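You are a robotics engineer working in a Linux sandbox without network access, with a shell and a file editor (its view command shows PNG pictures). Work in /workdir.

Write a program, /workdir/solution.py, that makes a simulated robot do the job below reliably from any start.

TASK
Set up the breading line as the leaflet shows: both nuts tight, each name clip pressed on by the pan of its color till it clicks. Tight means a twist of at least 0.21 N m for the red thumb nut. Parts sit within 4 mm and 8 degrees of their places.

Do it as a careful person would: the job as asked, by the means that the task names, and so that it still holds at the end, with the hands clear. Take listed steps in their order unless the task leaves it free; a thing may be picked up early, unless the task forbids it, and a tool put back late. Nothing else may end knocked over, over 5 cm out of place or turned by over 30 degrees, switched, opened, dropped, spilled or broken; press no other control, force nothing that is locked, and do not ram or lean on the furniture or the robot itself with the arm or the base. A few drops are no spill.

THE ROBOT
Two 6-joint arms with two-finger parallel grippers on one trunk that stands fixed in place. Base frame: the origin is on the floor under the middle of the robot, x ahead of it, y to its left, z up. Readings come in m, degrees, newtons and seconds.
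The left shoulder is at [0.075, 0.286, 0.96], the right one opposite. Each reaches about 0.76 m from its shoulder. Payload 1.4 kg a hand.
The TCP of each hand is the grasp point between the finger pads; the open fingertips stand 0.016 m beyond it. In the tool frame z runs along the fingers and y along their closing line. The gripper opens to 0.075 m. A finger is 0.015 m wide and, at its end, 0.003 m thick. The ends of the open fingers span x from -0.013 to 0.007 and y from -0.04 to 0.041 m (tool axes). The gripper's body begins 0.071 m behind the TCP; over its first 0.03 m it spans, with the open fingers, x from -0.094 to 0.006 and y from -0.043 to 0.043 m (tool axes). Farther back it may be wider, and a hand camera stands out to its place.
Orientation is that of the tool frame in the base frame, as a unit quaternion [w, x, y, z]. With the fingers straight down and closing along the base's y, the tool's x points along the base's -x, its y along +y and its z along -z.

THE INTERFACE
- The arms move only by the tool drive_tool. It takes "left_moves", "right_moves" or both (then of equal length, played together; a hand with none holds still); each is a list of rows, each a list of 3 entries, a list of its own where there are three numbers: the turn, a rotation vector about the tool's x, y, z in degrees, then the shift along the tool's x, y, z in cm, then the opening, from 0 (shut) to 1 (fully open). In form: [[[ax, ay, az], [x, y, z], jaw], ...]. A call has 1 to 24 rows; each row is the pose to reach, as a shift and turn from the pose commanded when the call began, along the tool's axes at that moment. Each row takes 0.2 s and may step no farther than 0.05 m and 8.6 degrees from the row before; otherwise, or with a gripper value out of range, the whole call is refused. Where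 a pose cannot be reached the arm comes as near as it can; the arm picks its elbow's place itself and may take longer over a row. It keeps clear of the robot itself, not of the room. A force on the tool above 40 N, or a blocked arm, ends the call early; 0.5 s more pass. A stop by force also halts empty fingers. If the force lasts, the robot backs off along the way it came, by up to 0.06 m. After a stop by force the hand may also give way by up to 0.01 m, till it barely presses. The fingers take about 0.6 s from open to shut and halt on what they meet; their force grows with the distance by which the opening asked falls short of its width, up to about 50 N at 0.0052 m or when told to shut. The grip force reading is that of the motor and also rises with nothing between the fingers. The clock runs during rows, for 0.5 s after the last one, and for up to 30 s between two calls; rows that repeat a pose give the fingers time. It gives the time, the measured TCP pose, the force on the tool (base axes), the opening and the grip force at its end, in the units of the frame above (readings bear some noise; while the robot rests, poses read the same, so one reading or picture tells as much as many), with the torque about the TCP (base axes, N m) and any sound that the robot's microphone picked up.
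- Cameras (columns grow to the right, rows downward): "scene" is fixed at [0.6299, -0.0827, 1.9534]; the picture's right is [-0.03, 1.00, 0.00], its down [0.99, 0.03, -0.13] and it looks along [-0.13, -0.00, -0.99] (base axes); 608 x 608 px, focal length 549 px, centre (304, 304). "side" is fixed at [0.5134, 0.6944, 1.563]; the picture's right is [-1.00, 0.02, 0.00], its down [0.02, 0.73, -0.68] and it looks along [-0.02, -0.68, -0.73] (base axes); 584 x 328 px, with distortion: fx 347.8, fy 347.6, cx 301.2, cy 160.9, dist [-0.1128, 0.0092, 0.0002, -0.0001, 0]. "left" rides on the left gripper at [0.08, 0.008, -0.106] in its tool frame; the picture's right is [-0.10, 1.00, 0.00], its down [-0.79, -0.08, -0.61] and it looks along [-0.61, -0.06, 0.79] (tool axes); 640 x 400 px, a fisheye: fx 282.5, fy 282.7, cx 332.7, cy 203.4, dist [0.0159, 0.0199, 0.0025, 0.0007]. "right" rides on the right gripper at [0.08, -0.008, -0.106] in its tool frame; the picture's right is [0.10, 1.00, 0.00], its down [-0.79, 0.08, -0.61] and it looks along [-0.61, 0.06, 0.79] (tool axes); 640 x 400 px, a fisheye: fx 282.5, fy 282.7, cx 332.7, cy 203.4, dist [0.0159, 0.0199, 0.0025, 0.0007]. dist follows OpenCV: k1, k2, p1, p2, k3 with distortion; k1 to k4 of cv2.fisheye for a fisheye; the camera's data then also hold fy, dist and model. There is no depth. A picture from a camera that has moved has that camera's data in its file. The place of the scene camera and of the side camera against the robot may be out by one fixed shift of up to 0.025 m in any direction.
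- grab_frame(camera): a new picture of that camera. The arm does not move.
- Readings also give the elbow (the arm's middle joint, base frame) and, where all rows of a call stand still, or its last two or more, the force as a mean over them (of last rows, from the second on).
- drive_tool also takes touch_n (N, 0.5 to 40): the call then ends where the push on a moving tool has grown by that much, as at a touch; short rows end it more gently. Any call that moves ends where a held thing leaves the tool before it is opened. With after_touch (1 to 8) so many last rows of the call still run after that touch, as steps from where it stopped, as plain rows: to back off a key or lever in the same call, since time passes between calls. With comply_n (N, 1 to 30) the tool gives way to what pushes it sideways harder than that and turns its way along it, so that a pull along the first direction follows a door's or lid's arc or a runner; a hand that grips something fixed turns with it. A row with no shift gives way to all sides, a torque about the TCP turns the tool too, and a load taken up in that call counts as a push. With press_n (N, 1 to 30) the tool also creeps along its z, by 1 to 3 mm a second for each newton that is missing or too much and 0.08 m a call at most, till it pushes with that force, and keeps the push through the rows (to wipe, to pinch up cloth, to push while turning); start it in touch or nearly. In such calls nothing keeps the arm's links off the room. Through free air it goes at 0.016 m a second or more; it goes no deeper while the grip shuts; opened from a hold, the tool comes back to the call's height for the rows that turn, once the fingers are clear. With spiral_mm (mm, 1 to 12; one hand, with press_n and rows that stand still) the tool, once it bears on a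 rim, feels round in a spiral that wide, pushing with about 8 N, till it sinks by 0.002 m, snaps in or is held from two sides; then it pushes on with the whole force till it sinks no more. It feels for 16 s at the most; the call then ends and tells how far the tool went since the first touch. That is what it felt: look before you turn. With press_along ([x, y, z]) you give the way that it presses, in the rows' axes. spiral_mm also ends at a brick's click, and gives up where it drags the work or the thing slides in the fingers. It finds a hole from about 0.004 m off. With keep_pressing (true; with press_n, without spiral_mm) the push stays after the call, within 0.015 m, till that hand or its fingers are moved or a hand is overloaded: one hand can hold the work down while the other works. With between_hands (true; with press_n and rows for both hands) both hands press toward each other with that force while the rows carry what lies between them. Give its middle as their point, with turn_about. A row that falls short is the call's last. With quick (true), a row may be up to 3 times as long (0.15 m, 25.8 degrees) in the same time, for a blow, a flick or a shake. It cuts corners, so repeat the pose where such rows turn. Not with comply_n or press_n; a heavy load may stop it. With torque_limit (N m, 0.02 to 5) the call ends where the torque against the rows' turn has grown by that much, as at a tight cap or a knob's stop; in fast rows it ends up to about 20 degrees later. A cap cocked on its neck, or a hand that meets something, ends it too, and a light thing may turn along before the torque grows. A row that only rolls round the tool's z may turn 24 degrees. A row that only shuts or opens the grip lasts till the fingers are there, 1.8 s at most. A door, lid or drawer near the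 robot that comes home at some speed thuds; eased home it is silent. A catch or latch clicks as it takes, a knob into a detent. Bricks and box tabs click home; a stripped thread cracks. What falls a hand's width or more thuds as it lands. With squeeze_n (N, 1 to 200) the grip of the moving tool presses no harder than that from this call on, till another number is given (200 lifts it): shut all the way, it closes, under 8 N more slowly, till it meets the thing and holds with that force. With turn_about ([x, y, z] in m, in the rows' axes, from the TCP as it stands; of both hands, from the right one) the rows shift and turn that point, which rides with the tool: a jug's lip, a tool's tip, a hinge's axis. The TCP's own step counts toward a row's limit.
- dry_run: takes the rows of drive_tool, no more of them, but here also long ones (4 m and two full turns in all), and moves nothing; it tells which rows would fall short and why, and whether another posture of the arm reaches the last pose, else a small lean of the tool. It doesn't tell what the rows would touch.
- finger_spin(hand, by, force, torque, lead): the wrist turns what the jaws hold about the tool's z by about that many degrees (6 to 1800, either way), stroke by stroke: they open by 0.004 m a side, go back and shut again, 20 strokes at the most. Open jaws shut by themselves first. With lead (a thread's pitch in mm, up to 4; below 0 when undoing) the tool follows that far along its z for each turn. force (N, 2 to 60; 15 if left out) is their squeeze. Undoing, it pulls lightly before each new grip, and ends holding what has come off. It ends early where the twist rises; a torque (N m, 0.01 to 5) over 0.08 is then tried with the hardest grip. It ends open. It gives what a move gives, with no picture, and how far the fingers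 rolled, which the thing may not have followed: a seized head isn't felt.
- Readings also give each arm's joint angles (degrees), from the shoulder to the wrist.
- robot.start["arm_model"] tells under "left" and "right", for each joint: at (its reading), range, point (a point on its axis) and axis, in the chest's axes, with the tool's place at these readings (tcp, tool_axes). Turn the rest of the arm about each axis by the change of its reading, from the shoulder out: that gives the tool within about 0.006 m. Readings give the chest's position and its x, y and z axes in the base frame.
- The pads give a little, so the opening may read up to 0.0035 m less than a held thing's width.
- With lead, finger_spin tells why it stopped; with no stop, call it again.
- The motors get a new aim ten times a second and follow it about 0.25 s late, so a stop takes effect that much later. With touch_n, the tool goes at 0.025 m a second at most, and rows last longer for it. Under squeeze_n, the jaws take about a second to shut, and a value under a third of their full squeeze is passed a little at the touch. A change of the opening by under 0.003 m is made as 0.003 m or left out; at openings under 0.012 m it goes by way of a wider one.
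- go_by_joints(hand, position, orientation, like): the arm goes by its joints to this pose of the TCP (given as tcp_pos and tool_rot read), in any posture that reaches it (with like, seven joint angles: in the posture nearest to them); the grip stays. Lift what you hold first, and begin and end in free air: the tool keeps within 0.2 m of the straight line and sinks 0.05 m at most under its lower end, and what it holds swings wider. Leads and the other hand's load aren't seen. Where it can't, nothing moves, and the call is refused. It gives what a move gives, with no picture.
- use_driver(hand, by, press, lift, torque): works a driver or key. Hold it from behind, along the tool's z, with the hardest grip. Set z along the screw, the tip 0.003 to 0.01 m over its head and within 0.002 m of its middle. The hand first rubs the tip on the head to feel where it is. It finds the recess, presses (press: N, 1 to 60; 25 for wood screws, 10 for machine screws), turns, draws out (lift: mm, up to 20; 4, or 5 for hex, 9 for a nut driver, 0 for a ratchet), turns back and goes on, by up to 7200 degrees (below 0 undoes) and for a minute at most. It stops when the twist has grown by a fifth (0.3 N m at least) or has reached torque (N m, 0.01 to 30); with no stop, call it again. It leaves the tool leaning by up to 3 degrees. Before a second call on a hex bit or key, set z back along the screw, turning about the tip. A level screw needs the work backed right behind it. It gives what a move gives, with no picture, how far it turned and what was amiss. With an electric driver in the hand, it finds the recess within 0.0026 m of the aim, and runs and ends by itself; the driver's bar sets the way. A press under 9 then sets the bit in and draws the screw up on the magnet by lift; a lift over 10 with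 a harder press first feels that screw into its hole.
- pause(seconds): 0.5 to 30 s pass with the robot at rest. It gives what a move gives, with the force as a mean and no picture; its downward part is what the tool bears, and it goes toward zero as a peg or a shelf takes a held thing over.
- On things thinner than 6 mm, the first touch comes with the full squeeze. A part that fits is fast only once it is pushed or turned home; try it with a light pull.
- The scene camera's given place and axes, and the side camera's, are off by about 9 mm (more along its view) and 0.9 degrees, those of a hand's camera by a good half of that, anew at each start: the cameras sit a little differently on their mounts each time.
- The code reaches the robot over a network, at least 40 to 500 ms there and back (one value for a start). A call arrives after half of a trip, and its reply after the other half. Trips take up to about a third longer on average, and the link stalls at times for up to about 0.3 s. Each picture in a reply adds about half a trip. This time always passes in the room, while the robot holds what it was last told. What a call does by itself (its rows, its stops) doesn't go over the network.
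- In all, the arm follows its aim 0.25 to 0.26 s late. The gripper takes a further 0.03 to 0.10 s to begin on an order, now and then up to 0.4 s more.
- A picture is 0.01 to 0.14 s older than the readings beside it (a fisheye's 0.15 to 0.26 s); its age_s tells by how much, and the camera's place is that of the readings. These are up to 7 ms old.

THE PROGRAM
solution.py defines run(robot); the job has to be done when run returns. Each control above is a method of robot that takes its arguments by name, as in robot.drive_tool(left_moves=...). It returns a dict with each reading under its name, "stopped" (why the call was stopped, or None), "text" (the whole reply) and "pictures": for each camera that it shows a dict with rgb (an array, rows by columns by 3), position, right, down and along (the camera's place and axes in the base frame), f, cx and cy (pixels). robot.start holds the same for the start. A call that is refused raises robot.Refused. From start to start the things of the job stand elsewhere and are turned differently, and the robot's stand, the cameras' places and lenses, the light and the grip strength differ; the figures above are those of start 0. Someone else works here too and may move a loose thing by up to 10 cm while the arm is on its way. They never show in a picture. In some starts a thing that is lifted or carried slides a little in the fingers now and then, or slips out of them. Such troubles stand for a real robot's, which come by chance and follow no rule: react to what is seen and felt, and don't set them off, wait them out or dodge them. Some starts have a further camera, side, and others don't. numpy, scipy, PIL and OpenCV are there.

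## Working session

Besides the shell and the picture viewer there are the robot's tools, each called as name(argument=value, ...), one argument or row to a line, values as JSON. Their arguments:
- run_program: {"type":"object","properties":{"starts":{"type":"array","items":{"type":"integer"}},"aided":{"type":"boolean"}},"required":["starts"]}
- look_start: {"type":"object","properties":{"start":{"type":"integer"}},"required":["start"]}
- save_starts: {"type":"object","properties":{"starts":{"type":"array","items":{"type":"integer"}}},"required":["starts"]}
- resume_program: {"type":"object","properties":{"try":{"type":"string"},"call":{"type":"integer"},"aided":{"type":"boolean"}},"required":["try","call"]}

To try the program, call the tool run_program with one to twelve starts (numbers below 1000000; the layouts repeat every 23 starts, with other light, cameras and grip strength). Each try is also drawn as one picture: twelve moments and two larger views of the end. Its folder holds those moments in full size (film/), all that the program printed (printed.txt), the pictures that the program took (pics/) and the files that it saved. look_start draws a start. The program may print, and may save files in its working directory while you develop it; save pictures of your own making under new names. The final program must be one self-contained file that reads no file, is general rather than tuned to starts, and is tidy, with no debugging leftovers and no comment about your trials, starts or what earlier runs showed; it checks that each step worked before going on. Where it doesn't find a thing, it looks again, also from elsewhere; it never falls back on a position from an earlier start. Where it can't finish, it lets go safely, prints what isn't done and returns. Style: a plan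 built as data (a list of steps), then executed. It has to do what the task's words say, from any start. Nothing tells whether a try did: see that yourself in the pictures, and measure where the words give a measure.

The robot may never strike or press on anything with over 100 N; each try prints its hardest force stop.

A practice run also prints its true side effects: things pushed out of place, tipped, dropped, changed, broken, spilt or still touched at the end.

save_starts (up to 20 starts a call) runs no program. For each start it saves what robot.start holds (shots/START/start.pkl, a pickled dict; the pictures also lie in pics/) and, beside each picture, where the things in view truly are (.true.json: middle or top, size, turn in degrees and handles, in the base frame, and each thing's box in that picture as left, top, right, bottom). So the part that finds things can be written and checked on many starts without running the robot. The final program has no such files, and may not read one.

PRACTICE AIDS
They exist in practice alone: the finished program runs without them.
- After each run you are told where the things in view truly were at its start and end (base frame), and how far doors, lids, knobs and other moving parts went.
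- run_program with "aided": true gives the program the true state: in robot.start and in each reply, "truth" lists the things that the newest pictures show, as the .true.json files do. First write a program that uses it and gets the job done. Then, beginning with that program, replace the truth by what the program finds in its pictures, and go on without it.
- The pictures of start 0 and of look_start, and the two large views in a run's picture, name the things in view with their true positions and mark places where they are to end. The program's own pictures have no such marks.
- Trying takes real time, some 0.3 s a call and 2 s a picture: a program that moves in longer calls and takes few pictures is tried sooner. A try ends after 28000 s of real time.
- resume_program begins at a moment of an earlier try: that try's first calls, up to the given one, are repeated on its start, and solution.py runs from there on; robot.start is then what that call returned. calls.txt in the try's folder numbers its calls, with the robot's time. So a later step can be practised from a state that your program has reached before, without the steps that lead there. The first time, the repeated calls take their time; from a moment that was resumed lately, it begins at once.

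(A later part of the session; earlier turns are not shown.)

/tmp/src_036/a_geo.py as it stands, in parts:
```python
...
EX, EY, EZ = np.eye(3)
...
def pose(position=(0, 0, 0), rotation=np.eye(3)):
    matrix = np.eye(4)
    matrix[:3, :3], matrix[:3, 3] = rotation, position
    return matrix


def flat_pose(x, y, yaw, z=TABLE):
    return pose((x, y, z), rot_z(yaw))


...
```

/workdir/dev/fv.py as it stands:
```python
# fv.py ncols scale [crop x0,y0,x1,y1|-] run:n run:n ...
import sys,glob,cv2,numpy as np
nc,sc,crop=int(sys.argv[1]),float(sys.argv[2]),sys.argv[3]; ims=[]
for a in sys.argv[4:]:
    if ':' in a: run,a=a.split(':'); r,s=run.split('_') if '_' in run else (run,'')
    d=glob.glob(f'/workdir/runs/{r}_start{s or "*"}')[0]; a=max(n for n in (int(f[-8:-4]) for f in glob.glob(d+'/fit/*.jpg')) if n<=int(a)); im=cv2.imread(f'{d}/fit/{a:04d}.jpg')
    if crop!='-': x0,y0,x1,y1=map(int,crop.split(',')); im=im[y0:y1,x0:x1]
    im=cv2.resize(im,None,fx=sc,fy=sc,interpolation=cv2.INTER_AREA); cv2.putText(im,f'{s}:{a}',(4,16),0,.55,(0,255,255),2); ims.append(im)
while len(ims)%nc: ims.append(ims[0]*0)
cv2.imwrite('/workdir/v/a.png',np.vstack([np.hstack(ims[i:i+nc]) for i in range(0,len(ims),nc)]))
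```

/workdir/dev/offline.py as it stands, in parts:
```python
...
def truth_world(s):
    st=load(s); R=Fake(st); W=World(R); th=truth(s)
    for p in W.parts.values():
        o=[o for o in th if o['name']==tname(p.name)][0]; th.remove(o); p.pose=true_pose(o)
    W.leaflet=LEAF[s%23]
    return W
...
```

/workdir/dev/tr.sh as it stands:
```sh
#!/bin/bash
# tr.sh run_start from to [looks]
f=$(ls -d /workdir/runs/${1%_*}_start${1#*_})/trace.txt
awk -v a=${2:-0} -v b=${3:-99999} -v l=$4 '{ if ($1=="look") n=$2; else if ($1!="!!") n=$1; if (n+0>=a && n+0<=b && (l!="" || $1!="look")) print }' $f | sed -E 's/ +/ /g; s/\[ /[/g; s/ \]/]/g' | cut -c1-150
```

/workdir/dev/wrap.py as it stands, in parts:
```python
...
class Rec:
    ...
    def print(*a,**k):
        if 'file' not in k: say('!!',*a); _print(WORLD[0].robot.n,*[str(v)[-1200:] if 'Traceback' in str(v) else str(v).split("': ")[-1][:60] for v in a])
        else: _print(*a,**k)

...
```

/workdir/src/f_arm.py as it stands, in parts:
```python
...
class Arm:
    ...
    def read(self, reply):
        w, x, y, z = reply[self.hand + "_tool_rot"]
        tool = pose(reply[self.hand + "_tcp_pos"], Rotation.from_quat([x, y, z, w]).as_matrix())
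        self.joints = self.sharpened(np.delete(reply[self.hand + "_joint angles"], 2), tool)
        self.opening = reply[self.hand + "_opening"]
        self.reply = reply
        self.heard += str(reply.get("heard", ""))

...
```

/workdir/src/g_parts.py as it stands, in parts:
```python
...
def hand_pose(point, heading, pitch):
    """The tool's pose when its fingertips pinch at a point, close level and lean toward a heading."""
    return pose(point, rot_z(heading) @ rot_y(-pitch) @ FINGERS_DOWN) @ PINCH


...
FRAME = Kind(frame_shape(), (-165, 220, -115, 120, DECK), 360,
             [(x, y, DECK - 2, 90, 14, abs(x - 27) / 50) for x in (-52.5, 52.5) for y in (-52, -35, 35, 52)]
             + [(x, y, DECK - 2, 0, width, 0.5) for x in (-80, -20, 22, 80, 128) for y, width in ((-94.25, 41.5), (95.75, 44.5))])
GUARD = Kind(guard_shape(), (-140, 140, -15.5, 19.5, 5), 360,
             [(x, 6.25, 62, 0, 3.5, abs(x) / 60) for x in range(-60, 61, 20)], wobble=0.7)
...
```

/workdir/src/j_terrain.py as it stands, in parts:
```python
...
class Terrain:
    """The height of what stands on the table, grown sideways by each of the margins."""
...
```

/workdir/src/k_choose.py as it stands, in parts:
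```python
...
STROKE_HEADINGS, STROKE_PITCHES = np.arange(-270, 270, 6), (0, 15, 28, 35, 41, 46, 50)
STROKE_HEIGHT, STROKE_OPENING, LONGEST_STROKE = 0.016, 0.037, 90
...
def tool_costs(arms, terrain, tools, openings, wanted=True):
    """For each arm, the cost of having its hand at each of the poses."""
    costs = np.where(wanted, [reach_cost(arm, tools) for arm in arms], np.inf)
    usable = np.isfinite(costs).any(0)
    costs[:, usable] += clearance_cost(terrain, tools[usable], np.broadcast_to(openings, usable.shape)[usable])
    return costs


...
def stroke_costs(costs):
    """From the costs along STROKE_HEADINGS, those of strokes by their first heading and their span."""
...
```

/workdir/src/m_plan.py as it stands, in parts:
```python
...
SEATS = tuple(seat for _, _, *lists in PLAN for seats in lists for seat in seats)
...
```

```bash
cd /workdir; dev/tr.sh 037_23 186 217 l | cut -c1-120;  python dev/fv.py 2 0.6 - 037_23:193 200 203 206 209 217
```

```text
 look 193 [2.1 1.1 -1.3 0.6 -0.7 -0.2] frame 0.71/437 frame 0.71/437
 193 494s tow_frame -> 0.453 -0.032 -89.4 0.71 TRUE 0.439 -0.003 -88
 193 494s move guard left p35 h0 t0 cost 3.2 seat
 look 196 [-2.9 0.7 0.2 -0.5 0.1 -0.3] frame 0.75/635 guard 0.41/147
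 look 199 [-1.9 -0.2 0.3 -0.4 0.1 -0.3] frame 0.75/665 guard 0.39/186
 look 201 [-1.1 -0.4 0.4 -0.4 0.2 -0.2] frame 0.75/669 guard 0.37/190
 look 206 [-1. 0.4 0.2 -0.3 0.2 -0.1] frame 0.75/655 guard 0.33/125
 206 525s pick -> open 3.3 off [0.7 -1. 0.5 0. 2. 0.] 0.33/125
 look 209 [1.4 -0.1 2.7 0. -0.7 0.] frame 0.73/515 guard 0.38/123
 look 215 [1.3 0.3 0. 0.1 -0.4 0.1] frame 0.69/471 guard 0.49/117
 look 217 [0.9 -0.3 -0. 0. -0.4 0.1] frame 0.71/454 guard 0.46/117
 217 552s close_in -> guard (1.1 96.5 z80.8 yaw-0.2 tilt3.1) 0.46/117 TRUE(44 95 z63 yaw-3 tilt12)
```

View /workdir/v/a.png

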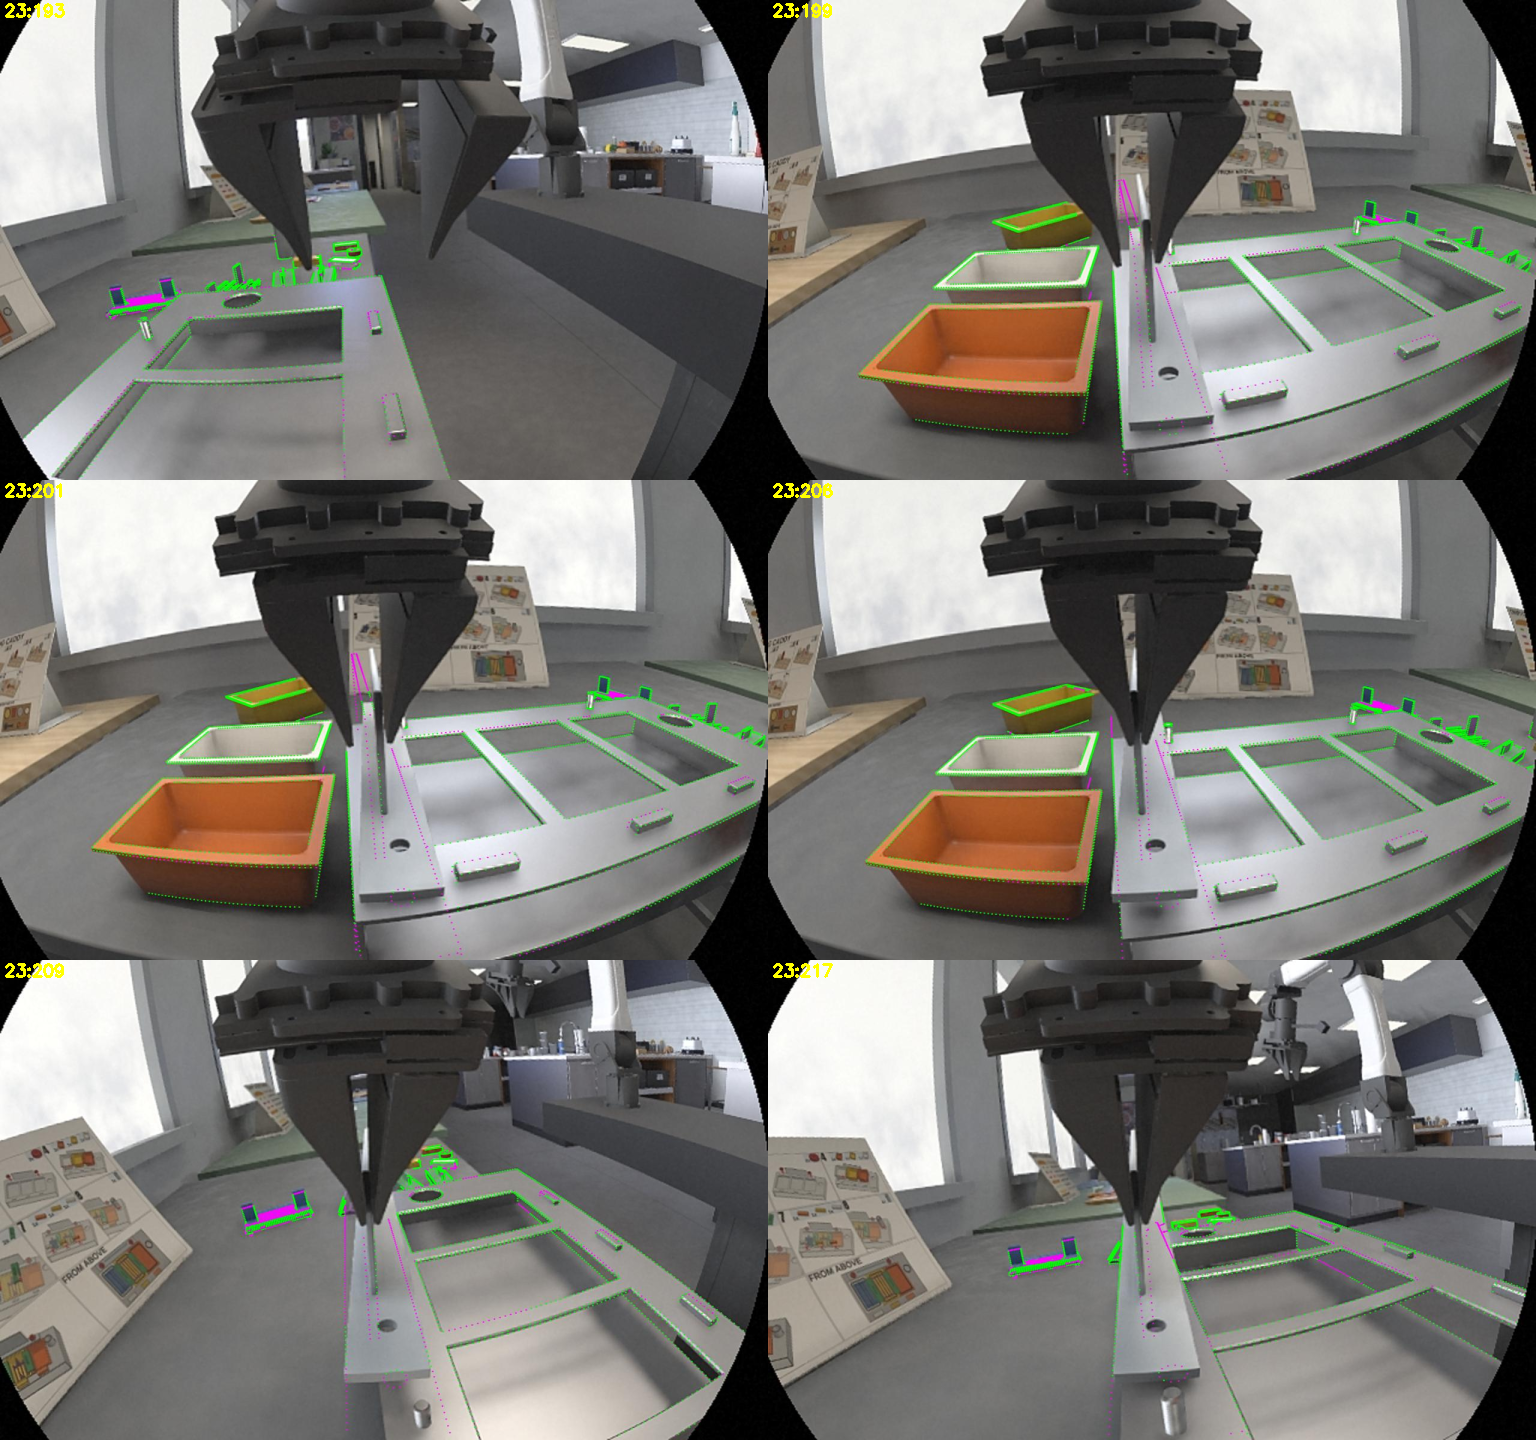

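```bash
cd /workdir; dev/tr.sh 037_23 983 1440 | cut -c1-150 | grep -v "let_go [a-z]" | sed -E 's/stroke (left|right) //; s/ F \[[^]]*\]//; s/TRUE//; s/tilt/t/g; s/yaw/y/g' | head -90
```

```text
1014 1988s feel_in -> True legs 15 guard (-4.0 97.8 z67.9 y-0.1 t3.0) 0.67/137 (-1 98 z62 y0 t3)
1018 1995s let_go -> guard (-0.1 98.0 z59.1 y0.0 t0.2) 0.70/165 (-0 101 z58 y0 t0)
1018 1995s move nut 1 right p28 h6 t0 cost 0.7 seat
1030 2030s pick -> open 26.6 off [-0.1 0.2 -0.5 0.4 0.3 -0.] 0.76/43
1047 2067s close_in -> nut 1 (111.1 97.8 z80.0 y-119.9 t1.3) 0.73/43 (113 97 z81 y174 t1)
1058 2083s held_fast -> True nut 1 (107.8 98.9 z70.3 y-120.0 t0.3) 0.71/43 (111 98 z71 y172 t0)
1058 2083s feel_in -> True legs 2 nut 1 (107.8 98.9 z70.3 y-120.0 t0.3) 0.71/43 (111 98 z71 y172 t0)
1062 2089s let_go -> nut 1 (109.0 98.3 z70.7 y-120.0 t0.4) 0.78/61 (111 98 z71 y172 t0)
1062 2089s move nut 2 right p10 h9 t0 cost 9.5 spot 0.36 -0.08 0.80
1075 2119s pick -> open 26.3 off [-0.2 0.2 0.2 0.6 0.9 -0.] 0.79/37
1080 2131s close_in -> nut 2 (51.0 -92.0 z69.1 y-179.4 t0.6) 0.81/38 (51 -92 z68 y-26 t1)
1085 2140s let_go -> nut 2 (52.3 -94.9 z58.6 y-179.5 t0.5) 0.79/58 (53 -94 z58 y-26 t0)
1085 2140s move nut 2 left p28 h2 t0 cost 0.6 seat
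1099 2176s pick -> open 26.6 off [0.1 0. -0.5 -0.3 -0.1 -0.] 0.68/38
1106 2195s close_in -> nut 2 (-109.1 97.7 z80.2 y164.5 t0.6) 0.73/39 (-108 99 z80 y-42 t0)
1121 2217s held_fast -> True nut 2 (-109.8 97.9 z71.7 y164.8 t0.5) 0.71/39 (-109 99 z71 y-41 t0)
1121 2217s feel_in -> True legs 4 nut 2 (-109.8 97.9 z71.7 y164.8 t0.5) 0.71/39 (-109 99 z71 y-41 t0)
1125 2223s let_go -> nut 2 (-109.2 98.0 z71.3 y165.0 t0.2) 0.78/56 (-109 99 z71 y-41 t0)
1125 2223s screw_down nut 1
1143 2275s T [0.04, 0.25, 0.08] o26.3 miss [-0.4 0.9 -0.6 -1.2 0.6 0.4] (111 98 z71 y88 t0)
1149 2297s T [0.03, 0.16, 0.05] o27.0 miss [-0.4 2. -0.8 -0.6 0.4 0.3] (109 98 z71 y4 t0)
1155 2319s T [0.0, -0.02, 0.07] o27.0 miss [-0.4 0.9 -0.1 -2.1 0.6 -0.3] (109 99 z71 y-81 t0)
1161 2341s T [0.03, 0.15, 0.07] o27.0 miss [-0.3 0.4 -0.2 -1.2 0.9 0.] (109 99 z70 y-164 t0)
!! Trouble in 'tighten the thumb nuts': the nut 1 is not where it was expected
1165 2353s recover 
1171 2369s recover -> 0.87 0.84 0.79 0.82 0.75 0.83 0.82 0.88 0.83 0.68 0.69
1171 2369s screw_down nut 1
1184 2409s T [0.02, -0.1, 0.09] o26.3 miss [0. 0.2 -0.3 -0.9 0.4 0.1] (109 99 z70 y119 t0)
1190 2430s T [0.05, 0.0, 0.1] o27.0 miss [0. 0.1 0. -1. 0.5 0.6] (109 99 z70 y41 t0)
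1196 2450s T [0.06, -0.07, 0.08] o26.3 miss [-0. 0.1 0.2 -1.6 0.3 0.2] (109 99 z69 y-36 t0)
1202 2470s T [0.15, -0.12, 0.08] o26.6 miss [-0. -0.1 0.1 -1.1 0.4 0.3] (109 99 z69 y-114 t0)
1209 2492s T [0.01, -0.12, 0.09] o27.0 miss [-0.1 0.3 0.1 -1.4 0.4 0.3] (109 99 z69 y169 t0)
1215 2512s T [-0.01, 0.02, 0.07] o26.3 miss [-0.1 0.3 0.1 -1.7 0.2 0.2] (109 99 z69 y90 t0)
1221 2533s T [-0.06, 0.05, 0.09] o27.0 miss [-0.1 0.1 0.2 -1.6 0.1 -0.] (109 99 z68 y13 t0)
1227 2553s T [0.04, 0.03, 0.1] o26.3 miss [0. -0.2 0.2 -1.3 0.6 0.2] (109 99 z68 y-65 t0)
1234 2574s T [-0.12, 0.13, 0.12] o26.6 miss [-0.2 0.3 0.1 -1.8 0.1 -0.] (109 99 z68 y-143 t0)
1240 2594s T [0.02, -0.11, 0.08] o26.6 miss [-0. -0. 0. -1.5 0.6 0.1] (109 99 z68 y140 t0)
1246 2614s T [0.01, 0.02, 0.09] o26.6 miss [-0.1 0.1 0.3 -1.8 0.5 0.3] (109 99 z67 y62 t0)
1252 2635s T [-0.02, -0.04, 0.08] o27.0 miss [-0.2 -0.1 0.2 -1.7 0.1 -0.1] (109 99 z67 y-15 t0)
1259 2656s T [0.01, 0.04, 0.09] o26.3 miss [-0.2 0.1 -0.1 -1.1 0.5 0.2] (109 99 z67 y-93 t0)
1265 2676s T [0.04, -0.07, 0.11] o27.0 miss [-0.1 0.4 -0.2 -1.7 0.8 0.2] (109 99 z67 y-171 t0)
1271 2696s T [-0.02, 0.04, 0.1] o26.6 miss [-0.2 0.5 -0. -2.2 0.5 0.] (109 99 z66 y113 t0)
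1277 2717s T [0.01, -0.05, 0.1] o26.6 miss [-0.2 0.1 0.2 -2. 0.5 0.2] (109 99 z66 y34 t0)
1284 2738s T [-0.03, -0.07, 0.08] o27.0 miss [-0.2 0.3 0.1 -1.8 0.4 0.2] (109 99 z66 y-44 t0)
1290 2758s T [-0.1, 0.09, 0.1] o26.3 miss [-0.2 0.3 0.1 -2.3 0.3 -0.3] (109 98 z65 y-122 t0)
1296 2778s T [-0.05, -0.05, 0.08] o27.0 miss [-0.1 0.3 0.1 -2.2 0.8 0.2] (109 98 z65 y160 t0)
1302 2798s T [-0.08, -0.03, 0.15] o26.6 miss [-0.2 0.2 0.2 -2.3 0.6 -0.1] (109 98 z65 y84 t0)
1309 2819s T [0.12, -0.11, 0.11] o26.6 miss [-0.2 0.1 0.1 -1.4 0.6 0.2] (109 98 z65 y5 t0)
1315 2839s T [-0.04, -0.02, 0.08] o26.6 miss [-0.2 0.3 -0.3 -1.3 0.6 -0.1] (109 98 z64 y-71 t0)
1321 2859s T [0.07, -0.08, 0.05] o26.6 miss [-0.1 0.4 -0.2 -1.8 0.8 0.1] (109 98 z64 y-149 t0)
1327 2879s T [0.12, -0.04, 0.37] o27.0 miss [-0.2 0.1 -0. -1.2 0.2 -0.7] (109 98 z64 y158 t0)
1334 2900s T [0.11, 0.03, 0.33] o26.3 miss [-0.2 -0.1 0. -1. 0.2 -0.5] (109 98 z64 y144 t0)
1340 2920s T [0.15, 0.02, 0.32] o26.3 miss [-0.2 0.1 -0.5 -0.4 0.2 -0.5] (109 98 z64 y143 t0)
1346 2940s T [0.09, 0.13, 0.29] o26.3 miss [-0.2 -0.1 0.1 -0.9 0.1 -0.3] (109 98 z64 y142 t0)
1352 2960s T [0.11, 0.1, 0.6] o26.6 miss [-0.4 0.4 0.1 -1.9 -0.7 -1.7] (109 98 z64 y130 t0)
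1355 2966s screw_down -> nut 1 (109.9 98.0 z64.0 y-0.0 t0.1) 0.48/62 (109 98 z64 y130 t0)
1355 2966s screw_down nut 2
1376 3024s T [0.07, -0.04, 0.03] o27.0 miss [0.1 -0.3 0.9 -0.1 -0.1 -0.1] (-111 97 z71 y-130 t0)
1382 3047s T [0.07, -0.16, 0.05] o27.0 miss [-0. 0. 0.3 0.6 0.3 -0.4] (-111 97 z71 y140 t0)
1388 3069s T [0.04, -0.15, -0.05] o27.0 miss [0.2 0.4 -0.7 1.3 0.2 -0.7] (-111 97 z71 y50 t0)
1394 3092s T [0.05, 0.0, -0.03] o27.0 miss [0.1 0.1 -0.3 1. -0.5 -0.4] (-111 97 z70 y-40 t0)
1401 3115s T [0.06, -0.07, 0.02] o27.0 miss [0.1 -0. -0. 0.6 -0.2 -0.2] (-111 97 z70 y-129 t0)
1407 3138s T [0.04, -0.15, 0.07] o27.0 miss [0.1 -0.1 0.1 0.6 -0.1 -0.5] (-111 97 z70 y141 t0)
1413 3160s T [0.1, -0.16, 0.06] o27.0 miss [0.2 0.2 -0.5 1. 0.3 -0.3] (-111 97 z69 y52 t0)
1419 3183s T [0.11, -0.03, 0.04] o27.0 miss [0.1 -0.5 0.8 0. 0.2 0.3] (-111 97 z69 y-37 t0)
1426 3206s T [0.1, -0.02, 0.04] o27.0 miss [0.1 0.1 -0.4 1. 0. -0.1] (-111 97 z69 y-127 t0)
1432 3229s T [0.1, -0.09, -0.03] o26.6 miss [0.1 0. -0.2 0.7 0.1 -0.2] (-111 97 z68 y144 t0)
1438 3252s T [0.12, -0.11, 0.06] o26.6 miss [0. -0. -0.4 1.1 0.1 -0.4] (-111 97 z68 y55 t0)
```

```bash
cd /workdir; dev/tr.sh 037_23 1500 2000 | cut -c1-150 | grep -v "let_go [a-z]" | sed -E 's/stroke (left|right) //; s/ F \[[^]]*\]//; s/TRUE//; s/tilt/t/g; s/yaw/y/g; s/miss \[[^]]*\]//' | grep -E "T \[|screw|Trouble|False|recover" | head -20;  dev/tr.sh 037_23 1125 1560 l | grep look | awk '{printf "%s:%s ", $2,$NF}'; echo; dev/tr.sh 037_43 680 1089 | cut -c1-150 | sed -E 's/stroke (left|right) //; s/ F \[[^]]*\]//; s/TRUE//; s/tilt/t/g; s/yaw/y/g; s/miss \[[^]]*\]//' | awk 'NR<6 || NR%4==0 || !/T \[/' | head -34; dev/tr.sh 037_43 480 1060 l | grep look | awk '{printf "%s:%s ", $2,$NF}'
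```

```text
1501 3481s T [0.16, 0.01, 0.02] o26.3  (-111 97 z65 y-119 t0)
1507 3504s T [0.06, -0.19, 0.08] o26.3  (-111 97 z65 y151 t0)
1513 3526s T [0.1, -0.15, 0.1] o26.3  (-111 97 z64 y60 t0)
1519 3549s T [0.09, 0.02, 0.05] o26.3  (-111 97 z64 y-29 t0)
1526 3572s T [0.13, 0.02, 0.17] o26.3  (-111 97 z64 y-59 t0)
1532 3594s T [0.16, 0.12, 0.35] o26.6  (-111 97 z64 y-72 t0)
1538 3616s T [0.16, 0.05, 0.51] o26.6  (-111 97 z64 y-73 t0)
1541 3622s screw_down -> nut 2 (-109.9 98.2 z64.3 y-0.0 t0.0) 0.78/53 (-111 97 z64 y-73 t0)
!! Trouble in 'set the drip bridges over the joints': the bridge 2 is not where it was expected
1732 4079s recover 
1737 4092s recover -> 0.83 0.82 0.87 0.83 0.67 0.69
1872 4370s held_fast -> False egg clip (0.3 -100.4 z64.9 y179.6 t0.3) 0.85/48 (-0 -102 z64 y0 t1)
1885 4389s held_fast -> False egg clip (-3.3 -100.7 z64.8 y179.7 t0.5) 0.85/48 (-4 -103 z64 y1 t1)
1942 4492s held_fast -> False starch clip (-103.8 -99.1 z64.9 y0.3 t0.5) 0.91/48 (-105 -100 z64 y-179 t0)
!! Trouble in 'check the whole line': out of place: sifting grid, draining grid, egg clip, starch clip
1989 4592s recover 
1990 4592s recover -> 
!! Trouble in 'check the whole line': out of place: sifting grid, draining grid, egg clip, starch clip
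1991 4592s recover 
1992 4592s recover -> 
1125:0.78/56 1130:0.78/58 1135:0.75/65 1138:0.65/62 1140:0.41/52 1165:0.28/59 1174:0.79/63 1177:0.73/64 1179:0.69/62 1181:0.67/62 1206:0.66/61 1231:0.66/62 1256:0.68/61 1281:0.64/62 1306:0.73/61 1331:0.77/62 1354:0.48/62 1360:0.84/54 1362:0.82/55 1369:0.68/49 1373:0.67/54 1398:0.65/54 1423:0.71/55 1448:0.72/54 1473:0.75/55 1498:0.74/55 1523:0.76/55 1540:0.78/53 1544:0.91/306 1546:0.87/303 1548:0.86/305 1552:0.87/256 1555:0.87/256 1557:0.87/255 1559:0.87/255 
 680 1703s T [0.12, -0.01, 0.04] o0.0  (-111 98 z71 y-164 t0)
 686 1724s T [0.08, -0.04, 0.03] o0.5  (-111 98 z71 y-158 t0)
 692 1746s T [0.09, -0.01, 0.03] o0.0  (-111 98 z71 y-151 t0)
 699 1769s T [0.05, -0.02, 0.04] o0.0  (-111 98 z71 y-148 t0)
 705 1791s T [0.05, 0.02, 0.09] o0.0  (-111 98 z71 y-148 t0)
!! Trouble in 'tighten the thumb nuts': the nut 2 is not where it was expected
 721 1845s recover 
 727 1860s recover -> 0.85 0.85 0.79 0.77 0.77 0.80 0.79 0.85 0.80 0.87 0.80
 727 1860s screw_down nut 2
 758 1944s T [0.13, -0.09, 0.1] o23.9  (-111 97 z71 y134 t0)
 783 2020s T [0.09, -0.01, 0.11] o26.5  (-110 97 z71 y123 t0)
 808 2094s T [0.11, -0.01, 0.08] o26.7  (-111 97 z70 y-89 t0)
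 833 2169s T [0.06, -0.09, 0.09] o27.1  (-110 98 z69 y-17 t0)
 858 2244s T [0.14, -0.07, 0.08] o26.2  (-109 99 z68 y61 t0)
 883 2319s T [0.09, -0.02, 0.04] o26.7  (-111 97 z67 y-149 t0)
 908 2394s T [0.12, -0.13, 0.06] o26.9  (-110 98 z67 y74 t0)
 933 2472s T [0.09, -0.07, 0.09] o26.9  (-110 99 z66 y-34 t0)
 958 2548s T [0.14, -0.02, 0.1] o26.5  (-110 98 z65 y37 t0)
 983 2625s T [0.06, -0.19, 0.11] o26.7  (-109 98 z65 y-80 t0)
1008 2702s T [0.1, 0.17, 0.06] o26.2  (-109 99 z64 y122 t0)
!! Trouble in 'tighten the thumb nuts': the nut 2 does not get tight
1019 2736s recover 
1025 2751s recover -> 0.86 0.85 0.79 0.77 0.77 0.81 0.79 0.86 0.80 0.87 0.80
1025 2751s screw_down nut 2
!! Trouble in 'tighten the thumb nuts': the nut 2 is not where it was expected
1028 2766s recover 
1034 2781s recover -> 0.86 0.85 0.79 0.77 0.77 0.81 0.79 0.85 0.80 0.87 0.80
1034 2781s screw_down nut 2
!! Trouble in 'tighten the thumb nuts': the nut 2 is not where it was expected
1053 2849s recover 
!! Trouble in 'tighten the thumb nuts': the left arm was stopped: out of reach
1059 2864s recover 
!! Trouble in 'tighten the thumb nuts': the left arm was stopped: out of reach
1061 2866s recover 
481:0.62/58 506:0.63/58 531:0.66/57 556:0.58/51 581:0.64/57 606:0.67/57 631:0.64/56 642:0.76/56 648:0.83/60 651:0.86/62 661:0.75/58 671:0.76/57 696:0.84/6 721:0.22/40 730:0.79/23 735:0.85/62 745:0.77/58 755:0.70/58 780:0.76/52 805:0.74/52 830:0.68/62 855:0.80/57 880:0.65/52 905:0.65/53 930:0.67/51 955:0.75/56 980:0.66/55 1005:0.72/51 1018:0.69/51 1028:0.00/0 1037:0.85/48 1043:0.85/61 1053:0.22/69 
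```

```bash
cd /workdir; python dev/fv.py 4 1.0 440,300,840,620 037_23:1137 1165 1355 1732 037_43:721 800 1016 1028
```

```text
(no output)
```

View /workdir/v/a.png

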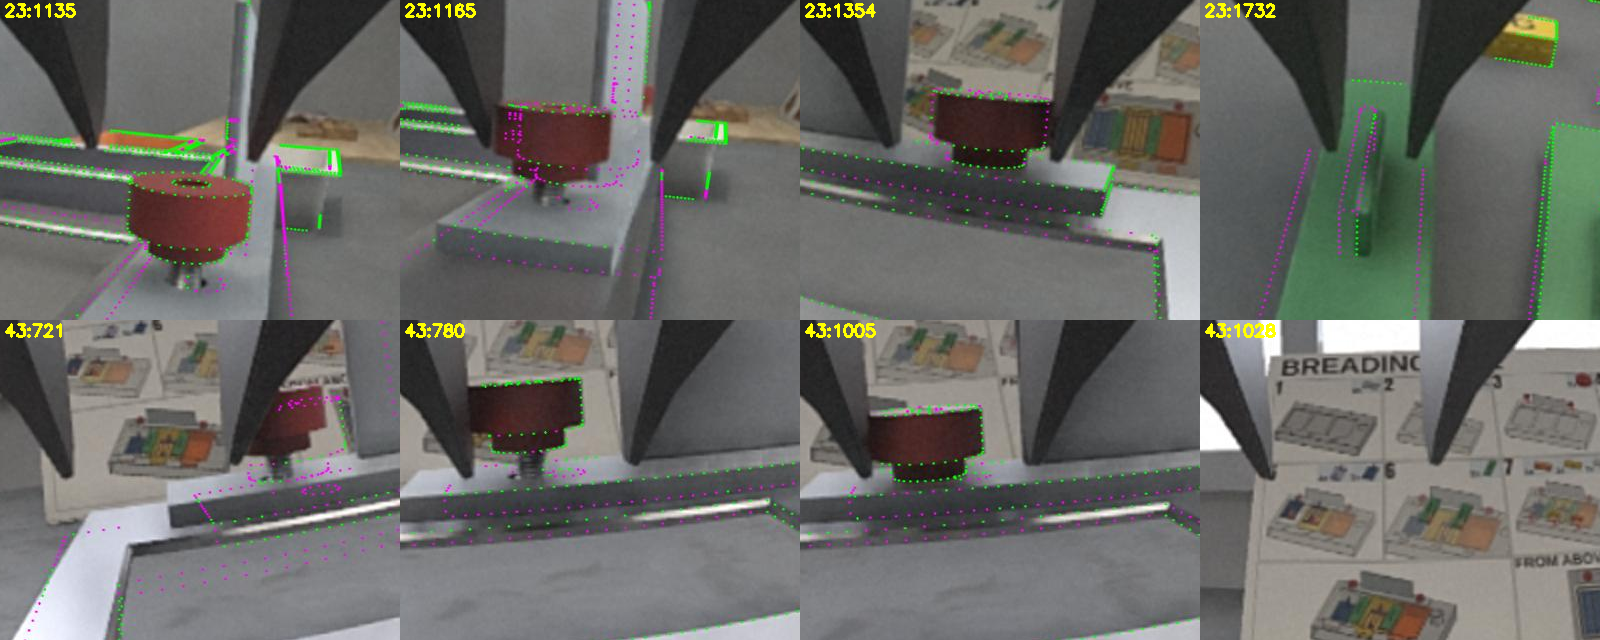

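```bash
cd /workdir; export OMP_NUM_THREADS=1 OPENBLAS_NUM_THREADS=1; cat > /tmp/t.py <<'E'
exec(open('/workdir/dev/offline.py').read())
W=truth_world(0)
for H in (0.016,0.0125):
  S=np.array([[hand_pose(EZ*H,h,p) for h in STROKE_HEADINGS] for p in STROKE_PITCHES])
  for x,y,yaw in ((.44,0,-90),(.47,0,-90),(.5,0.03,-90),(.523,0.03,-96),(.45,-.16,91)):
    F=flat_pose(x,y,yaw); T=Terrain([(FRAME.shape,F),(GUARD.shape,F@SEATS[0].pose)]); out=[]
    for seat in SEATS[1:3]:
        c,f,sp=stroke_costs(tool_costs(W.arms,T,F@seat.pose@S,STROKE_OPENING)); r=[]
        for p in range(len(STROKE_PITCHES)):
            a,i,k=np.unravel_index(c[:,p].argmin(),c[:,p].shape)
            if c[:,p].min()<100: r.append('%s%d:%d(%.0f)'%('LR'[a],STROKE_PITCHES[p],sp[k]*6,c[:,p].min()))
        out.append(' '.join(r))
    print(H,x,yaw,' | '.join(out))
E
python /tmp/t.py; dev/tr.sh 037_33 20 260 | cut -c1-140 | grep -v "let_go [a-z]" | sed -E 's/TRUE//; s/tilt/t/g; s/yaw/y/g' | grep -vE "pick|close_in -> (nut|[a-z]* clip|bridge)" | head -30; dev/tr.sh 037_43 20 460 | grep -E "tow|guard|Trouble" | cut -c1-130 | grep -v "let_go [a-z]"
```

```text
0.016 0.44 -90 L15:36(12) L28:54(7) L35:66(6) L41:78(5) L46:84(4) L50:90(4) | R15:36(12) R28:54(7) R35:66(6) R41:78(5) R46:84(4) R50:90(4)
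0.016 0.47 -90 L28:36(11) L35:54(7) L41:66(6) L46:72(5) L50:78(4) | R28:36(11) R35:54(7) R41:66(6) R46:72(5) R50:78(4)
0.016 0.5 -90 L35:36(10) L41:54(7) L46:66(5) L50:72(5) | R35:30(12) R41:54(7) R46:60(6) R50:72(5)
0.016 0.523 -96 L41:36(10) L46:54(7) L50:54(6) | R35:36(11) R41:54(7) R46:72(5) R50:72(5)
0.016 0.45 91 R0:90(5) R15:54(8) R28:30(12) R35:36(10) R41:48(8) R46:48(8) R50:48(8) | R0:90(4) R15:54(8) L28:60(6) L35:84(5) L41:90(4) L46:90(4) L50:90(4)
0.0125 0.44 -90 L15:24(17) L28:54(7) L35:66(6) L41:78(5) L46:84(4) L50:90(4) | R15:24(17) R28:54(7) R35:66(6) R41:78(5) R46:84(4) R50:90(4)
0.0125 0.47 -90 L28:36(11) L35:54(7) L41:66(6) L46:72(5) L50:78(4) | R28:36(11) R35:54(7) R41:66(6) R46:72(5) R50:78(4)
0.0125 0.5 -90 L28:18(21) L35:36(10) L41:54(7) L46:66(5) L50:72(5) | R35:36(11) R41:54(7) R46:60(6) R50:72(5)
0.0125 0.523 -96 L41:36(10) L46:54(7) L50:54(6) | R35:36(11) R41:54(7) R46:72(5) R50:72(5)
0.0125 0.45 91 R0:90(5) R15:54(8) R28:30(12) R35:30(12) R41:48(8) R46:48(8) R50:48(8) | R0:90(4) R15:54(8) L28:60(6) L35:78(5) L41:90(4) L46:90(4) L50:90(4)
 24 84s move bridge 1 right p0 h0 t0 cost 4.3 spot 0.42 -0.46 0.74
 43 135s let_go -> bridge 1 (-385.5 195.1 z0.9 y37.3 t0.2) 0.59/116 (-387 192 z0 y-142 t0)
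 43 135s move nut 2 right p0 h9 t0 cost 4.8 spot 0.40 -0.39 0.74
!! Trouble in 'bring the frame within reach': the nut 2 is not where it was expected
 46 145s recover 
 52 158s recover -> 0.84 0.80 0.83 0.86 0.82 0.77 0.87 0.79 0.89 0.86 0.84 0.80 0.94 0.72
 52 158s move nut 2 right p0 h5 t0 cost 4.7 spot 0.40 -0.39 0.74
 72 218s let_go -> nut 2 (-320.1 221.9 z3.6 y127.3 t0.6) 0.63/55 (-317 218 z0 y-117 t0)
 72 218s move egg clip left p0 h0 t0 cost 6.1 spot 0.39 0.14 0.74
 95 269s let_go -> egg clip (196.6 308.1 z1.0 y157.0 t0.2) 0.88/63 (196 306 z0 y157 t0)
 95 269s move crumbs clip right p0 h0 t0 cost 6.0 spot 0.40 -0.58 0.74
 121 330s let_go -> crumbs clip (-515.3 193.8 z0.5 y-52.3 t0.5) 0.81/59 (-512 193 z0 y128 t0)
 121 330s move starch clip right p20 h0 t0 cost 6.6 spot 0.57 -0.46 0.74
 143 376s let_go -> starch clip (-366.9 48.2 z-0.0 y-112.4 t0.4) 0.79/57 (-368 48 z0 y67 t0)
 143 376s move guard right p28 h3 t0 cost 6.4 spot 0.64 -0.24 0.80
!! STOP 162 stopped in row 9 (right hand): the force on the tool passed its limit at 40 N (the reading
!! Trouble in 'bring the frame within reach': the right arm was stopped: stopped in row 9 (right hand): the force on the tool passed its lim
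 163 433s recover 
 169 448s recover -> 0.84 0.80 0.83 0.83 0.82 0.77 0.87 0.78 0.89 0.88 0.86 0.86 0.80 0.72
 169 448s move guard right p20 h6 t0 cost 7.3 spot 0.64 -0.24 0.80
!! Trouble in 'bring the frame within reach': the guard is not where it was expected
 176 487s recover 
 182 502s recover -> 0.84 0.80 0.83 0.82 0.82 0.78 0.87 0.79 0.89 0.88 0.86 0.86 0.80 0.72
 182 502s move guard right p20 h3 t0 cost 7.9 spot 0.61 -0.24 0.80
 199 557s close_in -> guard (-144.9 35.0 z69.8 y-89.7 t0.4) 0.43/128 (-143 36 z70 y-90 t0)
 204 566s let_go -> guard (-148.2 35.9 z61.2 y-89.6 t2.1) 0.42/172 (-144 37 z58 y-90 t0)
 204 566s tow_frame right p35 h7 from 0.662 -0.099 82 to 0.477 -0.162 95
 243 637s tow_frame -> 0.487 -0.159 95.1 0.68  0.467 -0.189 94
 243 637s move guard right p10 h3 t0 cost 1.4 seat
!! Trouble in 'set the splash guard on its studs': the guard is not where it was expected
 24 86s move guard left p35 h0 t0 cost 22.0 spot 0.69 0.21 0.80
 42 133s close_in -> guard (-140.2 -2.4 z69.3 yaw89.9 tilt0.4) 0.77/122 TRUE(-142 -4 z69 yaw90 tilt0)
 47 142s let_go -> guard (-141.7 2.4 z58.4 yaw90.2 tilt0.4) 0.73/159 TRUE(-144 -2 z58 yaw91 tilt0)
 47 142s tow_frame left p35 h1 from 0.701 0.070 -87 to 0.621 0.106 -80
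 75 198s tow_frame -> 0.625 0.100 -80.9 0.73 TRUE 0.618 0.103 -81
 240 582s tow_frame left p41 h16 from 0.626 0.101 -81 to 0.499 0.003 -90
 282 669s tow_frame -> 0.509 0.016 -89.0 0.65 TRUE 0.501 0.021 -90
 282 669s move guard left p35 h0 t0 cost 6.0 seat
 310 732s close_in -> guard (0.0 97.3 z78.6 yaw-0.1 tilt11.6) 0.65/122 TRUE(-1 92 z73 yaw1 tilt12)
 312 735s feel_in -> True legs 0 guard (1.9 98.3 z64.0 yaw-0.1 tilt11.7) 0.64/116 TRUE(-0 93 z60 yaw1 tilt12)
 316 742s let_go -> guard (1.8 97.2 z57.9 yaw-0.0 tilt1.3) 0.64/185 TRUE(-0 99 z58 yaw1 tilt0)
```

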